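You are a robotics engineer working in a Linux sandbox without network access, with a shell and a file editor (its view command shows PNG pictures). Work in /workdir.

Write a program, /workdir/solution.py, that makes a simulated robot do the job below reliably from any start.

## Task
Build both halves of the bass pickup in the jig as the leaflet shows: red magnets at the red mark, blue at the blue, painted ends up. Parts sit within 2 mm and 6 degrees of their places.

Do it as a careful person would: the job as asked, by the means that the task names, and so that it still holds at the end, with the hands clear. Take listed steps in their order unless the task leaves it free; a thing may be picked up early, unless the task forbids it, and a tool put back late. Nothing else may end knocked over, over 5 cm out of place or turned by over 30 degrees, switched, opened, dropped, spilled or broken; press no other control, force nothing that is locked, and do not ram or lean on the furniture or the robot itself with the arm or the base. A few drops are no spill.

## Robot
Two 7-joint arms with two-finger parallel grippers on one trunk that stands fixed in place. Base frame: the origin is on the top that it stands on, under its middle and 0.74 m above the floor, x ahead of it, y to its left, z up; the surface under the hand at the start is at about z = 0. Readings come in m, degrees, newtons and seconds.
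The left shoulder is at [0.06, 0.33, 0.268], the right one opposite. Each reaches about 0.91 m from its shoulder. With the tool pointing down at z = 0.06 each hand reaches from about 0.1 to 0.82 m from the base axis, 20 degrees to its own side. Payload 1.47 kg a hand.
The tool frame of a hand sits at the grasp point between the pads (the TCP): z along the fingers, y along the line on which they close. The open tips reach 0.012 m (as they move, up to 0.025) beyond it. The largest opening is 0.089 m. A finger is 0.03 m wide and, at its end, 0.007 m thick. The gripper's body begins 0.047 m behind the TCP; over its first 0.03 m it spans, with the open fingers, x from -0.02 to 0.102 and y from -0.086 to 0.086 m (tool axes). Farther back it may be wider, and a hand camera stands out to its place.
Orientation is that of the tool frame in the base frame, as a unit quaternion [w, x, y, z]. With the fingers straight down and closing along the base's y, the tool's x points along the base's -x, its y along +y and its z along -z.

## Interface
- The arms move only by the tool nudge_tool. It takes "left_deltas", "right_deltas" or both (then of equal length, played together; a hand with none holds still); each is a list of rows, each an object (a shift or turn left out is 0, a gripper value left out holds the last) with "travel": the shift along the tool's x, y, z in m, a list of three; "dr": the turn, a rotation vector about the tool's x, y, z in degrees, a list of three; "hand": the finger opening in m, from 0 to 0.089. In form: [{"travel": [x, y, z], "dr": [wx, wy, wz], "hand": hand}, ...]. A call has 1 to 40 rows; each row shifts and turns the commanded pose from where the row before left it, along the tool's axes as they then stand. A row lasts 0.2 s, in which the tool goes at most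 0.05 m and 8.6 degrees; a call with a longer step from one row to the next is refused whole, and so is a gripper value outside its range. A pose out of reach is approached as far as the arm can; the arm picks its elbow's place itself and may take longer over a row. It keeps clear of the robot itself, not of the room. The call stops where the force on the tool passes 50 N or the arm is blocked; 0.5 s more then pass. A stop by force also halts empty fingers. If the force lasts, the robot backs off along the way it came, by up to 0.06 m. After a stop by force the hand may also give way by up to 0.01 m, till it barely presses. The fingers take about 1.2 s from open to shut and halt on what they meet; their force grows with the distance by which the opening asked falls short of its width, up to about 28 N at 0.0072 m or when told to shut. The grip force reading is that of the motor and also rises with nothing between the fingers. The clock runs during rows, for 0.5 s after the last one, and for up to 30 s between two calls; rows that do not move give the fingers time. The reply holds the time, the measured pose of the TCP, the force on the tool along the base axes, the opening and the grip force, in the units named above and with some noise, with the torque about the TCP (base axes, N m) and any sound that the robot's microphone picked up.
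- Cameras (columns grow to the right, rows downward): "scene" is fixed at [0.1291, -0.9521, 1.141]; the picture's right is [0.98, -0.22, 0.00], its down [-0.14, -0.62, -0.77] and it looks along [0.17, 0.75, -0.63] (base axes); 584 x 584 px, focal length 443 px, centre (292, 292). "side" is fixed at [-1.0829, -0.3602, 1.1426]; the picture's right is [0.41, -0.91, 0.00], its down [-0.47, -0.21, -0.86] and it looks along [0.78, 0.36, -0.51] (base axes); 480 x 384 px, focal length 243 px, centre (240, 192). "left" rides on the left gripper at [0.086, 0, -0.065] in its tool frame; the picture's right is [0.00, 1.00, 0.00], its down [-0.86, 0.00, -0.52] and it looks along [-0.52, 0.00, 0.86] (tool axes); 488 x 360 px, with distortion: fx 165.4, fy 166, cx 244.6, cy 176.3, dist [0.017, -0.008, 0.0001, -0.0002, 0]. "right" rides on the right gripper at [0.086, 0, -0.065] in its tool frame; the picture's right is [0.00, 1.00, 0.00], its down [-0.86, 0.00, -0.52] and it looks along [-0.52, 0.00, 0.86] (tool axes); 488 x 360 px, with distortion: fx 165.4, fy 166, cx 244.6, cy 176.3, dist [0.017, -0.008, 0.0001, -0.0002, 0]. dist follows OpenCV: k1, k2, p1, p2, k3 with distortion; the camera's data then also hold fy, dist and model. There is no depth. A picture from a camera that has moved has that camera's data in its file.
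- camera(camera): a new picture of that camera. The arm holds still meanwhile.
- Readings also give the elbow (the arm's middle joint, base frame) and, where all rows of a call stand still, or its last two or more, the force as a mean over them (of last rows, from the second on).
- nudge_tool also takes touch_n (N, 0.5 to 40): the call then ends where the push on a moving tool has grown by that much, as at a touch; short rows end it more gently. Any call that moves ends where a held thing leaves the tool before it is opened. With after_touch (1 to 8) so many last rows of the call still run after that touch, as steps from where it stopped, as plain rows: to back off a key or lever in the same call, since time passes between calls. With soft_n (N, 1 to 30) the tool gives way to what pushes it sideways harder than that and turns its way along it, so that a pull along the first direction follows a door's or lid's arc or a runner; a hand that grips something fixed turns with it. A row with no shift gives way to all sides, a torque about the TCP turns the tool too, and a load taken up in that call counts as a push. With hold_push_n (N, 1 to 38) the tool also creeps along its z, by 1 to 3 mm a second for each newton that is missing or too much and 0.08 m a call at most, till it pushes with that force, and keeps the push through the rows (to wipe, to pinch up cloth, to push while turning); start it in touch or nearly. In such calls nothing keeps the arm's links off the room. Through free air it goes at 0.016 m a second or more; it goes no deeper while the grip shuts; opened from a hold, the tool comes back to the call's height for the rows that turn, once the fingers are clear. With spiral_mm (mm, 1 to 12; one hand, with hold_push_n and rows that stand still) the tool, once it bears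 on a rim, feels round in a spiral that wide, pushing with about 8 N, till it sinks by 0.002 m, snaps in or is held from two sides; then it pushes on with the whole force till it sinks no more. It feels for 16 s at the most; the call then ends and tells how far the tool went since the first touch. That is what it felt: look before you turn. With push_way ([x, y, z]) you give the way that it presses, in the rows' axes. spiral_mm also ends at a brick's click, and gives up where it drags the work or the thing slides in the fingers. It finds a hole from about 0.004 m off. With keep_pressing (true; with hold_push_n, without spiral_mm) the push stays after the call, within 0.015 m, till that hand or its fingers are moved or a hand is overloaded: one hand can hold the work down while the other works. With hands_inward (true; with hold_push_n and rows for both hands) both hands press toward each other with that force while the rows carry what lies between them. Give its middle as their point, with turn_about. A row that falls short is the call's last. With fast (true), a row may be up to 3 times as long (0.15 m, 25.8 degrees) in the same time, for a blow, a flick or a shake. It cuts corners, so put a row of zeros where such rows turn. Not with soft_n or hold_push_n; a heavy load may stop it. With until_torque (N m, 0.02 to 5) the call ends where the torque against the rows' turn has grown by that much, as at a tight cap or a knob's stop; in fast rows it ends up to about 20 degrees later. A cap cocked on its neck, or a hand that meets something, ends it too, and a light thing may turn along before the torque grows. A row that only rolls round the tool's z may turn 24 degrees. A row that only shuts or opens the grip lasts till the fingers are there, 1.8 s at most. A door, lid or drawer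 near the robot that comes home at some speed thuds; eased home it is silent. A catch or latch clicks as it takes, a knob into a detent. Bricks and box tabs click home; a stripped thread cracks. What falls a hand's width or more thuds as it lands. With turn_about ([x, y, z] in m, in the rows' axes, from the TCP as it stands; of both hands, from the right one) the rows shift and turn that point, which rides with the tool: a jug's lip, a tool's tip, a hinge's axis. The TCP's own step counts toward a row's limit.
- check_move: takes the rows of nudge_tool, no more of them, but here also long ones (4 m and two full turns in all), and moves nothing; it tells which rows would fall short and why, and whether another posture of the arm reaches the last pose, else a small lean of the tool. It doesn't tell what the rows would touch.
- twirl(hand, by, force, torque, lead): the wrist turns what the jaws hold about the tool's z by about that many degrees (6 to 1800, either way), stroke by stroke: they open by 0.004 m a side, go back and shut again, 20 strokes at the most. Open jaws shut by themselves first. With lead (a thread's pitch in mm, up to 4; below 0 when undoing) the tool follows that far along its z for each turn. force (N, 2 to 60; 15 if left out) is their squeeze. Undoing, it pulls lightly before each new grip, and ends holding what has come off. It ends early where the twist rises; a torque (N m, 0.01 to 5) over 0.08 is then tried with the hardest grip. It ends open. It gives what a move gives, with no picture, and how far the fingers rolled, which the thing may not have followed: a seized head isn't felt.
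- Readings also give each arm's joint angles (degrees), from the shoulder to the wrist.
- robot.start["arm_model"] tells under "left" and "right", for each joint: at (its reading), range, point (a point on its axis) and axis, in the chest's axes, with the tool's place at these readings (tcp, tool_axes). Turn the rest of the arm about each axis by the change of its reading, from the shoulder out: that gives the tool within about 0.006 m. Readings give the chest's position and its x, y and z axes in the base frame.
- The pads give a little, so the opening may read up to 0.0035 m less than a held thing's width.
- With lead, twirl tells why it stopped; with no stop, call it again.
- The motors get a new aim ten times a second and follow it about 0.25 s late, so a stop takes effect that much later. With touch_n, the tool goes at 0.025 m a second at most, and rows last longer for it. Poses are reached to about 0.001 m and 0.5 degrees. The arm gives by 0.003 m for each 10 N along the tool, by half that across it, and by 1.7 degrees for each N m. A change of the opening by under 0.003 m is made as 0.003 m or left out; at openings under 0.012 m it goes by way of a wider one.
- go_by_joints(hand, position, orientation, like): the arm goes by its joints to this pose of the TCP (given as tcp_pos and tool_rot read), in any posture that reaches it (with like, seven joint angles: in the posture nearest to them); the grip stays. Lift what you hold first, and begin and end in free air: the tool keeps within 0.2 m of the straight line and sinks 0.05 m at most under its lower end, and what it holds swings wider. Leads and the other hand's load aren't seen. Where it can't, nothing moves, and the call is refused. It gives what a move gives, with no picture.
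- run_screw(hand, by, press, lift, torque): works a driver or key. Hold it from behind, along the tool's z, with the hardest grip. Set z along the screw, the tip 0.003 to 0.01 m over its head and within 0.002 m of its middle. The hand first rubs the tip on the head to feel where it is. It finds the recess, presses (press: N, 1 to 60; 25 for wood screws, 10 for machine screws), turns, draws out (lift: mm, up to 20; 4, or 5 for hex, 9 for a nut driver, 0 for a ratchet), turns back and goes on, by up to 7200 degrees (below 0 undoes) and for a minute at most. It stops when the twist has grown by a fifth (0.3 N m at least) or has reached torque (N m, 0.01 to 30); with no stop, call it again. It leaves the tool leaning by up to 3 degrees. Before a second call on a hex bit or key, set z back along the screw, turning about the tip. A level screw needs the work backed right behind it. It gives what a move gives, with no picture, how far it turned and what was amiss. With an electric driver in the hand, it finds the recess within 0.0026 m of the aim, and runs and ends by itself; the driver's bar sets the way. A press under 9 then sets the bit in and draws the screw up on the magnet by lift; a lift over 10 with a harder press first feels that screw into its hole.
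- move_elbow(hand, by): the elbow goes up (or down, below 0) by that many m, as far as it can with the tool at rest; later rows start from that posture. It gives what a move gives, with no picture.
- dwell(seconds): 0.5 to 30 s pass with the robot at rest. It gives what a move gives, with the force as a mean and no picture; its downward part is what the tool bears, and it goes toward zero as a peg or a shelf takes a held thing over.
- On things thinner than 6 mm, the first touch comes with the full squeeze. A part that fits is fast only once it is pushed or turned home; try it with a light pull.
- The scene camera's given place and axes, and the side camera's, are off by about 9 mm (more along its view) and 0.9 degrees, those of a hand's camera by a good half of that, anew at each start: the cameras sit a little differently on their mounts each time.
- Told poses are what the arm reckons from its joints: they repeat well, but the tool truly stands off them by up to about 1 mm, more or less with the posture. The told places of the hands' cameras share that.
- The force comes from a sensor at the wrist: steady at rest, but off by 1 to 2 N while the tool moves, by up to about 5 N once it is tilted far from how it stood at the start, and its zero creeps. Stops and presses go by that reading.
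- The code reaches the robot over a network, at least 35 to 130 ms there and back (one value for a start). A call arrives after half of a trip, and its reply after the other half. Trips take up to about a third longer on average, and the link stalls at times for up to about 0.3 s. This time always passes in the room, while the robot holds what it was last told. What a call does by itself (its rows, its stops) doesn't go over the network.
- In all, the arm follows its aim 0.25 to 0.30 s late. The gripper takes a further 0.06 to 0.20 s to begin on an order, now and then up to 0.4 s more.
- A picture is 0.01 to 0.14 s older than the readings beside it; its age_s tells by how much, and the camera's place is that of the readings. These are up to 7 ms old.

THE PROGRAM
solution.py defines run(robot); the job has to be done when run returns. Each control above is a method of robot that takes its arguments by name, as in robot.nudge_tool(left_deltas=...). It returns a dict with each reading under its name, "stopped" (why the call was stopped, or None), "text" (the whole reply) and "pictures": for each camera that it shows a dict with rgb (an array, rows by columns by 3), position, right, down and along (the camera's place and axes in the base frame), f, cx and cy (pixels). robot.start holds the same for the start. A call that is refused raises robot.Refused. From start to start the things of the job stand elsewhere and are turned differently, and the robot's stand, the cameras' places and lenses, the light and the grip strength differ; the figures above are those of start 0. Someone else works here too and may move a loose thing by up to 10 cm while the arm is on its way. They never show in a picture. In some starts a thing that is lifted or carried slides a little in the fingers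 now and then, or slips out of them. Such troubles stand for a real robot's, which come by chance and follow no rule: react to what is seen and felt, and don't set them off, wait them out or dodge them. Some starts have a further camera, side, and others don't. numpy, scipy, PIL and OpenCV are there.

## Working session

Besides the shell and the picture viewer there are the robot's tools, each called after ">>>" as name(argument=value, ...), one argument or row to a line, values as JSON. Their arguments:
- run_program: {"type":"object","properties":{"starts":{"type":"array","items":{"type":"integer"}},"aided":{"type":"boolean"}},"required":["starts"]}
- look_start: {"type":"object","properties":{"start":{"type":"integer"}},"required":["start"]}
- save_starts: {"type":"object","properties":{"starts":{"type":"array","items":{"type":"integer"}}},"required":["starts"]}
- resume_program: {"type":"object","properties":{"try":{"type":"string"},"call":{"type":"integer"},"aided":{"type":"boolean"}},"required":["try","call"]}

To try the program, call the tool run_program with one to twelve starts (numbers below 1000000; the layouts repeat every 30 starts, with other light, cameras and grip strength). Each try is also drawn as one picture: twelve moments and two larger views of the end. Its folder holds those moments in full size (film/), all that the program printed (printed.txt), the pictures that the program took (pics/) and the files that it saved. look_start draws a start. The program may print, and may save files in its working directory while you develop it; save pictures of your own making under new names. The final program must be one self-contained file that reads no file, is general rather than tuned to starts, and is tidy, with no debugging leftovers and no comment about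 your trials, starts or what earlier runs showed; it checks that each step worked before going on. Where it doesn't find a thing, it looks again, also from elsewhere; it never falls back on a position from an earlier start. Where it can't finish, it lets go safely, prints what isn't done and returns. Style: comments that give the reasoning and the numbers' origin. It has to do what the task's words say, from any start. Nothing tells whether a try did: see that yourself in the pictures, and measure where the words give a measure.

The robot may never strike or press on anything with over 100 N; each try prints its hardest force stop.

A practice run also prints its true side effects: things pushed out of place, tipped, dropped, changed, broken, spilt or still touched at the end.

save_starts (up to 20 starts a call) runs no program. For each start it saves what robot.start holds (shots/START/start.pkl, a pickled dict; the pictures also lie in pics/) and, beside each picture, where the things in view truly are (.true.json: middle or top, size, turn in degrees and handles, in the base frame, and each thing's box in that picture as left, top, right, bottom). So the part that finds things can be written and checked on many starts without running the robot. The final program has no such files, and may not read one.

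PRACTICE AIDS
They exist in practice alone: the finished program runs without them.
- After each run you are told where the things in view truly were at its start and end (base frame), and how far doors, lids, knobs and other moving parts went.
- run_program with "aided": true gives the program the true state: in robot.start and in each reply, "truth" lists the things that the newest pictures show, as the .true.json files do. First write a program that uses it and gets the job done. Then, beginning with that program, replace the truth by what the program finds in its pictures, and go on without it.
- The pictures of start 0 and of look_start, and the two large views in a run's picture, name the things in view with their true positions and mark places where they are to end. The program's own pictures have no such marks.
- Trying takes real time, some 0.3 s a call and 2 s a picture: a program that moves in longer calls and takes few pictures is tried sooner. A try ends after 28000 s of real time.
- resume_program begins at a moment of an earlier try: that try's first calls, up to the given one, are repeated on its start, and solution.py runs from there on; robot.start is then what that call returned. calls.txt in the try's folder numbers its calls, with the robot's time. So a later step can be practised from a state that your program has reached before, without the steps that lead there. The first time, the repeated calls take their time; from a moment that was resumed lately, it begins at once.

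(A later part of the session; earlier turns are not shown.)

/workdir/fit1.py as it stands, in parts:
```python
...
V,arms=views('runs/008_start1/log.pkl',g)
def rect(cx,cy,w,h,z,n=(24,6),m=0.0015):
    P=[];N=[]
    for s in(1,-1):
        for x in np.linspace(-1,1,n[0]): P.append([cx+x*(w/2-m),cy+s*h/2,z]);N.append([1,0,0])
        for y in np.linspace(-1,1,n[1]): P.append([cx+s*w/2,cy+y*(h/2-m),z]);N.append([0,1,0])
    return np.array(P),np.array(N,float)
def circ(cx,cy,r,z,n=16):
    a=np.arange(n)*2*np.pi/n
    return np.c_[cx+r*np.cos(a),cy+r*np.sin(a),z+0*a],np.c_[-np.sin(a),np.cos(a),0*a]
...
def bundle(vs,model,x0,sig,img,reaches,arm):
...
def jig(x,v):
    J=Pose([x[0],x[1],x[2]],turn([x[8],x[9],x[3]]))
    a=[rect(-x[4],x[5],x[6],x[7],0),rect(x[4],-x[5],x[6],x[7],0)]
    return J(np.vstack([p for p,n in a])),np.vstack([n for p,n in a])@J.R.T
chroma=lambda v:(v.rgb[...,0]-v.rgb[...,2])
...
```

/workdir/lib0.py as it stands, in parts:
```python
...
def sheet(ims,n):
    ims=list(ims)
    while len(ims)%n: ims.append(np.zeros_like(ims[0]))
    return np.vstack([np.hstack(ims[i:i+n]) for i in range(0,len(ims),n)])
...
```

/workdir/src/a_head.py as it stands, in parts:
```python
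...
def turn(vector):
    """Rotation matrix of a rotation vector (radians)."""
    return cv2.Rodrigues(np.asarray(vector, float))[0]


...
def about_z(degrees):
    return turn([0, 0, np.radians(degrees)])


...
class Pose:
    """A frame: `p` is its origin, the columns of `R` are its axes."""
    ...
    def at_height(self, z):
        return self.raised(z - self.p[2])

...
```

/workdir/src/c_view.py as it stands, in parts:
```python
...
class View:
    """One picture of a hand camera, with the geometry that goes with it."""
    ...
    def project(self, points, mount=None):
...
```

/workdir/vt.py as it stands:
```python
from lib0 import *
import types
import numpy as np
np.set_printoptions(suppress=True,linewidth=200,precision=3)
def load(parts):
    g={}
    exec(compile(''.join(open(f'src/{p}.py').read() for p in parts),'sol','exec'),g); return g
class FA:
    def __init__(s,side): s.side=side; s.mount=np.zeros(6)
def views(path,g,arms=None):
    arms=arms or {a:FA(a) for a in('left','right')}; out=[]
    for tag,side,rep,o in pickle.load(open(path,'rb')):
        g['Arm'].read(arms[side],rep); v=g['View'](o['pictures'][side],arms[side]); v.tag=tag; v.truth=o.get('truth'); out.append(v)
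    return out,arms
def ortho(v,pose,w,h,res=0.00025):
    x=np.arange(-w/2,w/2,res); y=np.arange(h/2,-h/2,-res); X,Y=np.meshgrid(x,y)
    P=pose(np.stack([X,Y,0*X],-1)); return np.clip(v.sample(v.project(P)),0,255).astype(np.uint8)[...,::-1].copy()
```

View /workdir/v/b.png

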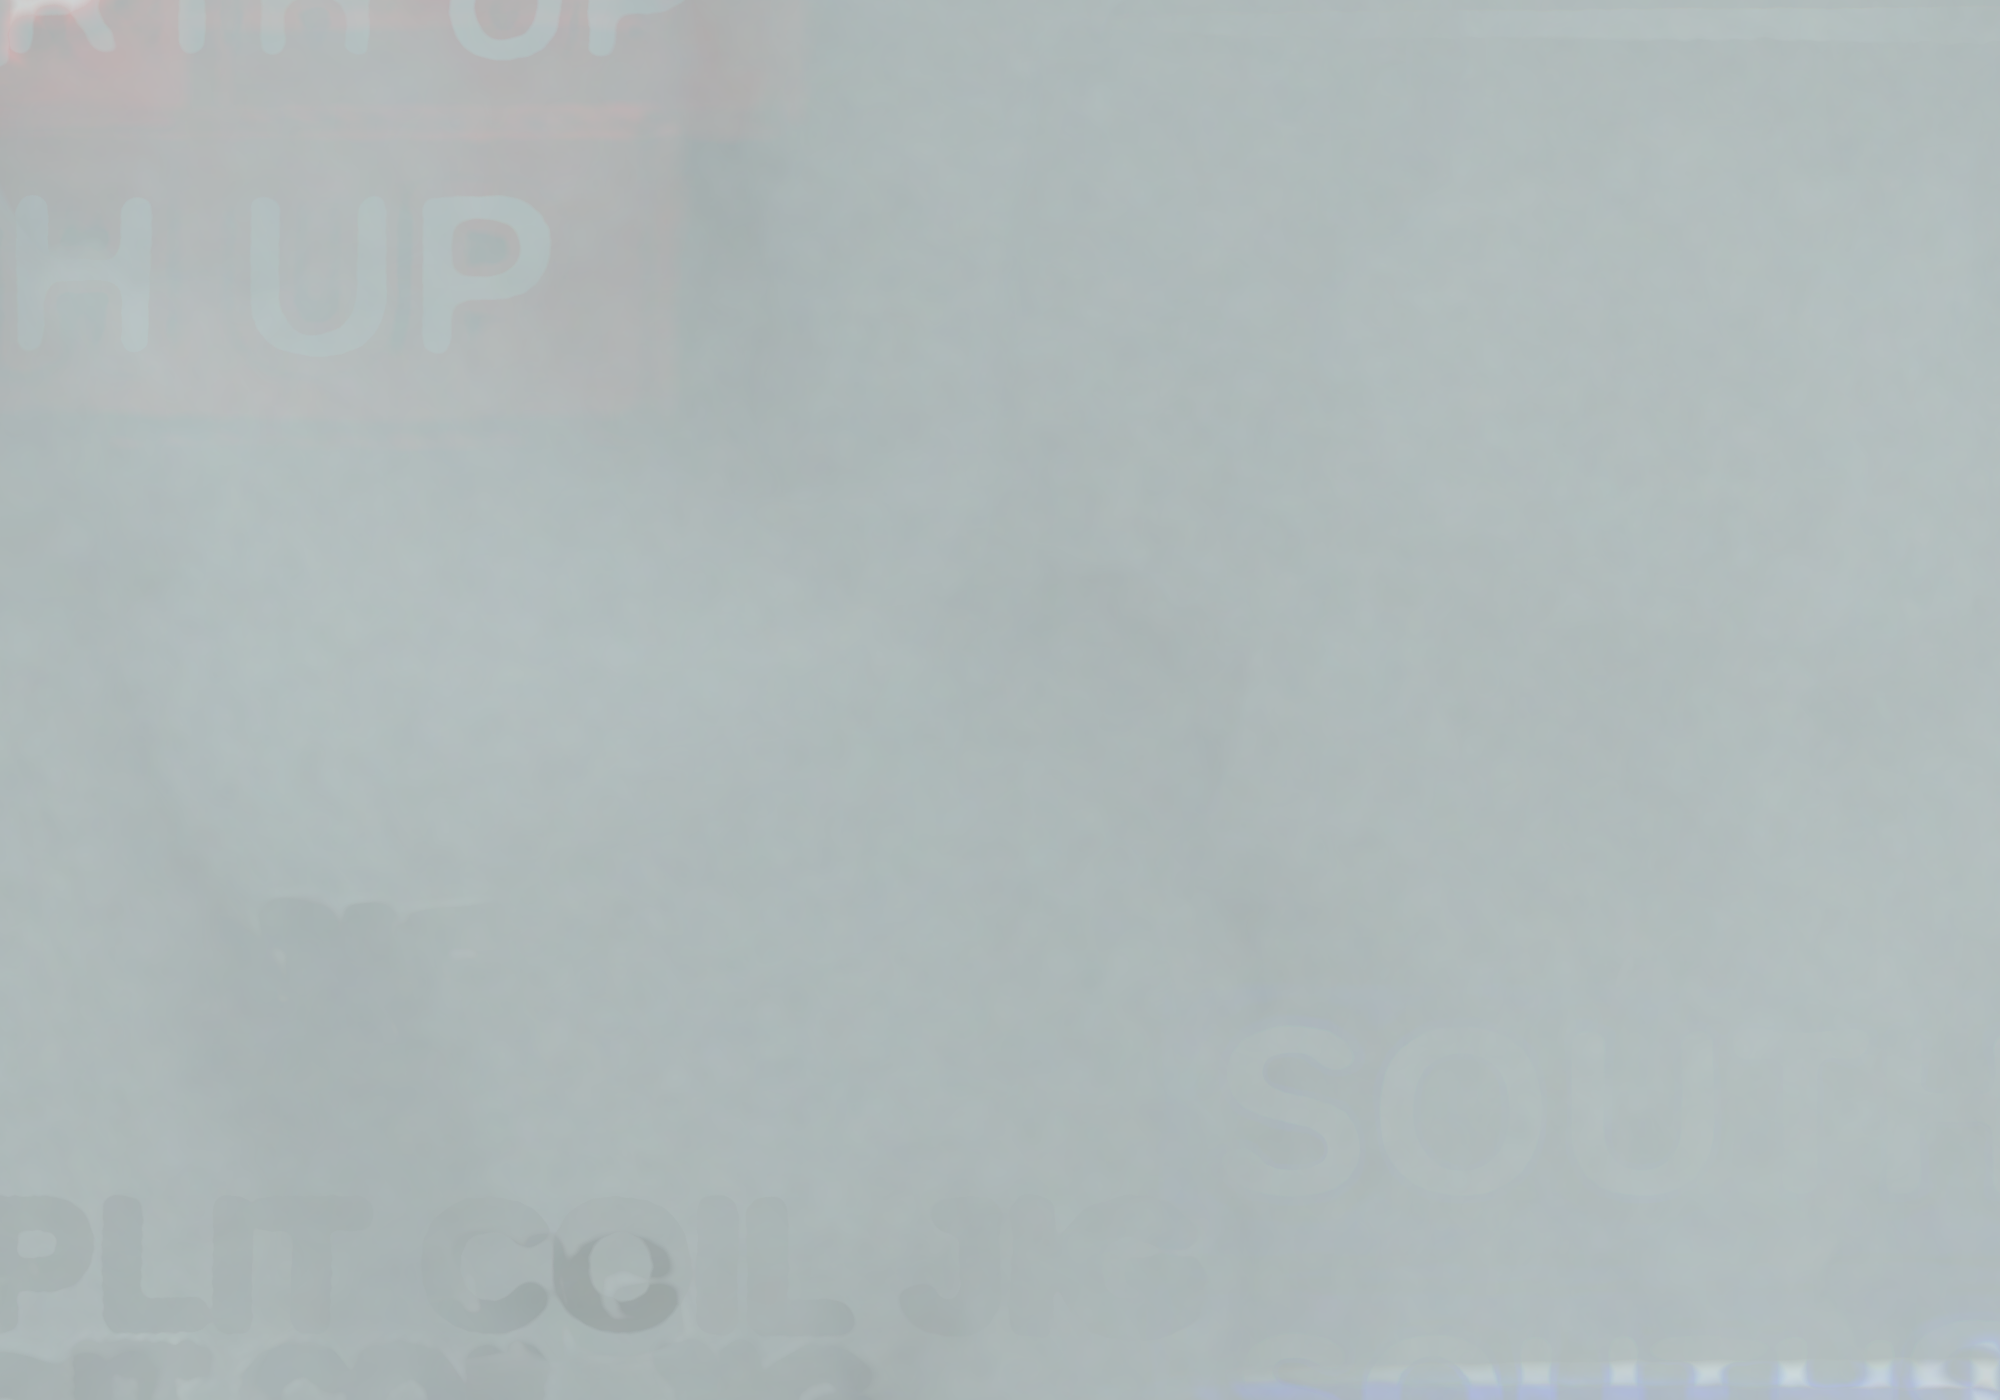

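```bash
cd /workdir; cat > fit2.py <<'E'
from fit1 import *
import fit1
def place(J,a): return J(np.vstack([p for p,n in a])),np.vstack([n for p,n in a])@J.R.T
def model(x,v):
    if v.tag=='jig': return jig(x,v)
    if v.tag=='coil': y=x[10:18]; z=0.024
    if v.tag=='cover': y=x[18:26]; z=0.014+x[34]
    if v.tag=='plate': y=x[26:34]; z=0.018+x[35]
    J=Pose([y[0],y[1],z],turn([0,0,y[2]]))
    return place(J,[rect(0,0,y[3],y[4],0,(10,5),0.004)]+([circ(k*y[5],0,y[6],0) for k in(-1.5,-.5,.5,1.5)] if v.tag!='plate' else []))
img=lambda v: chroma(v) if v.tag=='jig' else v.rgb
r=np.radians
x0=[0.2215,-0.093,0.016,r(-36.1),0.040,0.051,0.062,0.014,0,0, .272,.154,r(-90),.056,.026,.012,.0044,0, .248,.296,r(132),.061,.031,.012,.0044,0, .209,.09,r(-92),.056,.026,0,0,0,0,0]
vs=[v for v in V if v.tag in('jig','coil','cover','plate')]
sig=np.ones(len(x0))*0.01
for sh in (0,-0.5):
    View.project.__globals__['PIXEL_SHIFT']=sh
    arms['left'].mount=np.array([-0.0038,-0.003,0.002,r(-.29),r(-.14),r(.34)])
    x=bundle(vs,model,x0,sig,img,(6,4,2,1.5,1.5),arms['left'])
    print(x[:10]*1000,'\n',x[10:18]*1000,'\n',x[18:26]*1000,'\n',x[26:]*1000)
pickle.dump((x,arms['left'].mount),open('fit2.pkl','wb'))
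vs=[v for v in V if v.tag=='jig']
J=Pose([x[0],x[1],x[2]],about_z(np.degrees(x[3])))
ims=np.array([ortho(v,J,0.2,0.14,0.0001) for v in vs])
a=np.percentile(ims,80,axis=0).astype(np.uint8)
ims=np.array([ortho(v,J.at_height(0.023),0.2,0.14,0.0001) for v in vs])
b=np.percentile(ims,80,axis=0).astype(np.uint8)
for im in (a,b):
    for i in range(0,2000,100): im[:,i:i+1][::4]=(0,255,0)
    for i in range(0,1400,100): im[i:i+1][:,::4]=(0,255,0)
cv2.imwrite('v/a.png',a);cv2.imwrite('v/b.png',np.vstack([a[200:700,150:1050],np.clip(b[200:700,150:1050]*1.5,0,255).astype(np.uint8)]))
E
python3 fit2.py
```

```text
mount [-3.89  -2.254  4.747] [-0.318  0.084  0.292] 
mad [0.063 0.119 0.111 0.172 0.149 0.182 0.08  0.126 0.077 0.205 0.168 0.164 0.106 0.255 0.182 0.227 0.166 0.149 0.123 0.083 0.104 0.138 0.093 0.095 0.127 0.282 0.09  0.124 0.145 0.269 0.258]
[ 221.657  -93.105   18.442 -628.964   39.88    50.877   62.105   14.102    0.246    0.14 ] 
 [  272.417   153.722 -1563.615    55.93     25.992    11.995     4.076    -0.   ] 
 [ 248.619  295.482 2303.101   61.092   31.171   11.978    4.388   -0.   ] 
 [  209.321    89.878 -1606.209    55.384    25.573    -0.        0.       -0.        0.074     0.263]
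mount [-3.96  -2.359  4.806] [-0.217 -0.042  0.297] 
mad [0.071 0.176 0.082 0.199 0.227 0.156 0.084 0.178 0.082 0.198 0.135 0.152 0.089 0.239 0.217 0.206 0.149 0.148 0.118 0.1   0.102 0.14  0.092 0.093 0.128 0.283 0.103 0.131 0.147 0.276 0.247]
[ 221.657  -93.096   18.46  -629.266   39.868   50.884   62.078   14.106    0.617    0.049] 
 [  272.42    153.721 -1563.796    55.963    26.001    12.        4.079    -0.   ] 
 [ 248.62   295.479 2303.314   61.105   31.176   11.972    4.384    0.   ] 
 [  209.323    89.876 -1606.631    55.398    25.578    -0.        0.        0.        0.077     0.296]
```

View /workdir/v/a.png

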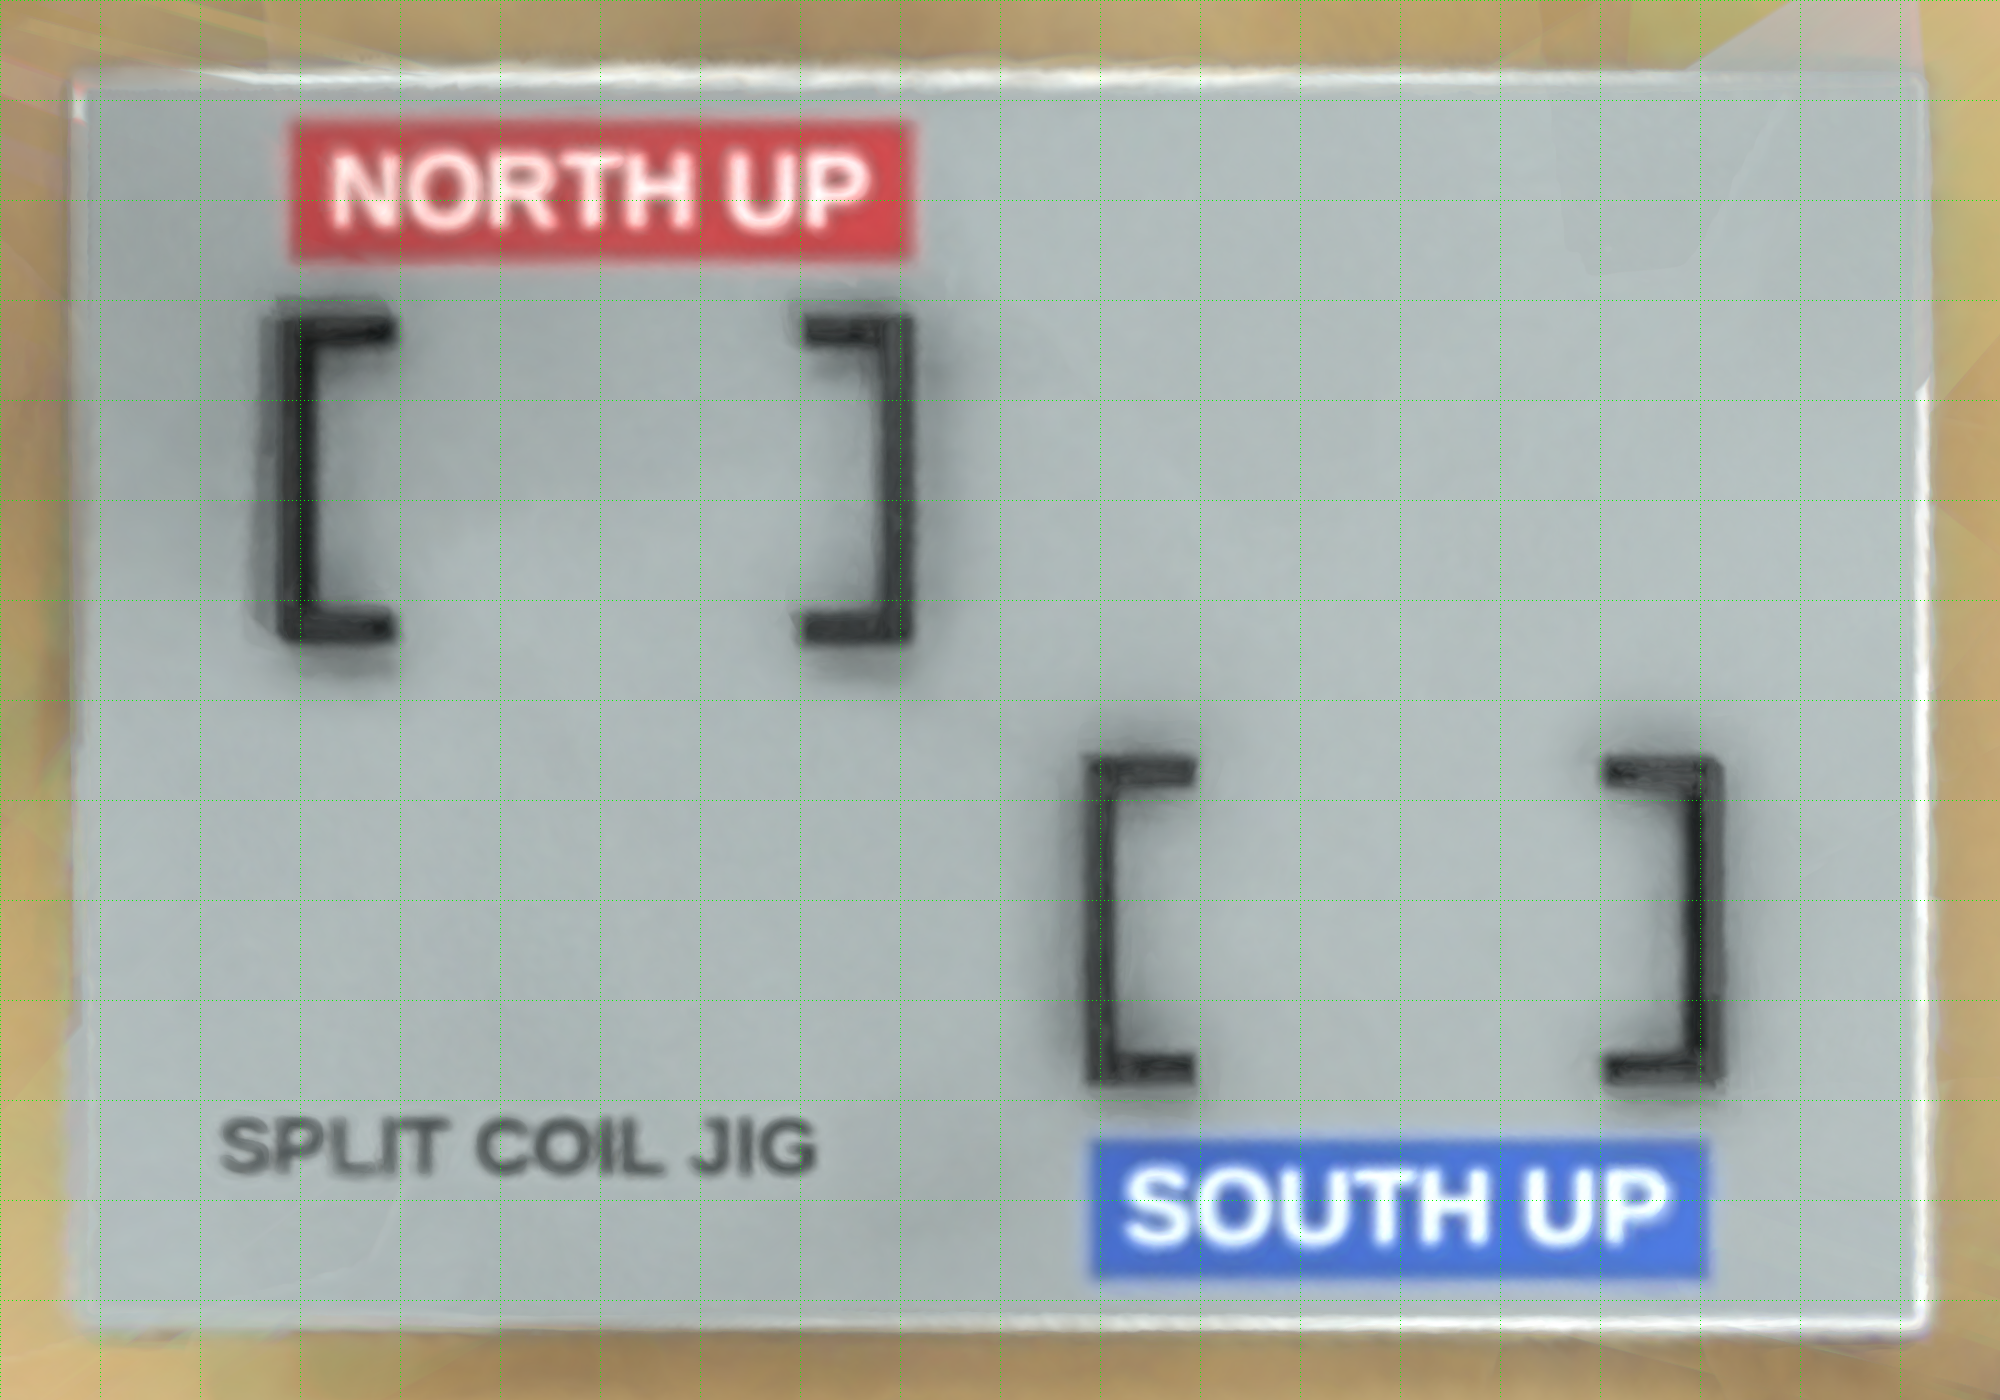

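View /workdir/v/b.png

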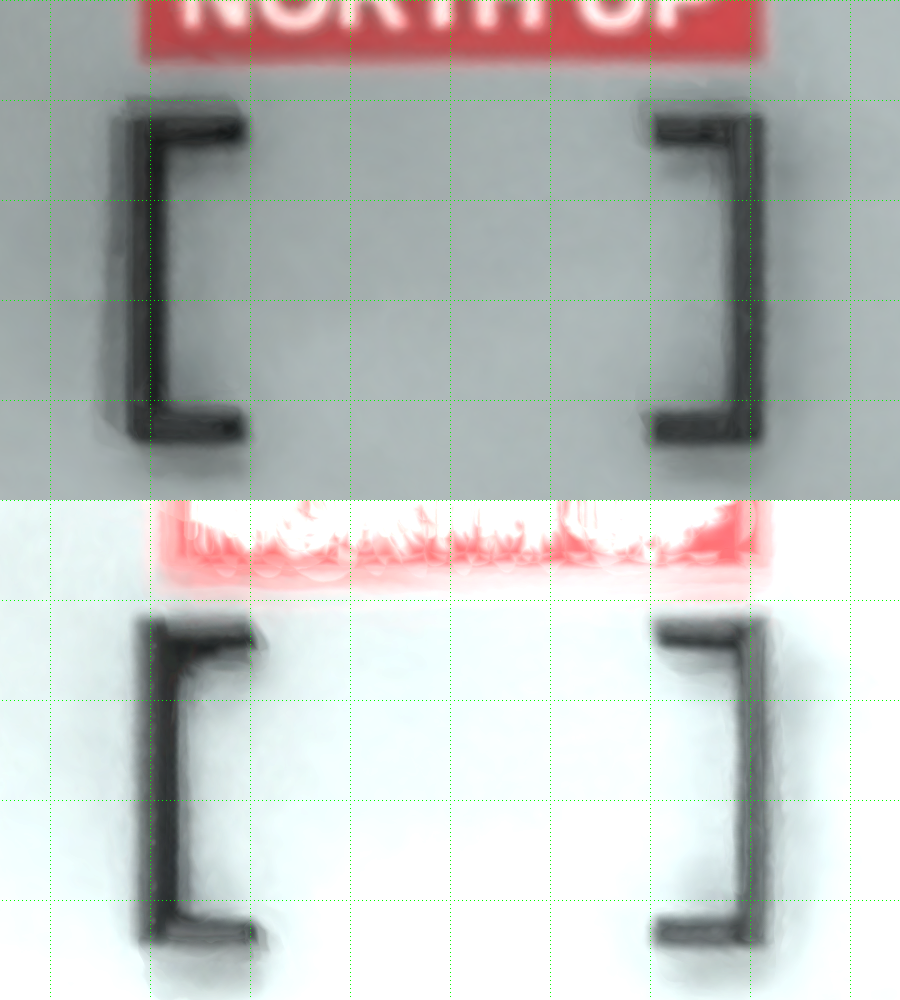

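```bash
cd /workdir; python3 - <<'E'
from fit1 import *
x,m=pickle.load(open('fit2.pkl','rb')); arms['left'].mount=m
ims=[]
def grid(im):
    for i in range(0,im.shape[1],50): im[:,i:i+1][::4]=(0,255,0)
    for i in range(0,im.shape[0],50): im[i:i+1][:,::4]=(0,255,0)
    return im
co=[v for v in V if v.tag=='coil']
P=Pose([x[26],x[27],0.016],turn([0,0,x[28]]))
P2=Pose([0.2093,0.18,0.016],about_z(-87))
for v,p in ((co[6],P),(co[6],P2),(co[1],P),(co[5],P2)): ims.append(grid(ortho(v,p,0.07,0.05,0.0001)))
C=Pose([x[10],x[11],0.024],turn([0,0,x[12]]))
for v in (co[0],co[2]): ims.append(grid(np.clip(ortho(v,C,0.07,0.05,0.0001)*3.,0,255).astype(np.uint8)))
cv2.imwrite('v/a.png',sheet(ims,2))
ims=[up(v.rgb.astype(np.uint8)[30:260,130:360,::-1],3) for v in V if v.tag in('stand',)]+[up(v.rgb.astype(np.uint8)[30:260,130:360,::-1],3) for v in V if v.tag in('cover',)][1:3]
cv2.imwrite('v/b.png',sheet(ims,3))
E
```

```text
(no output)
```

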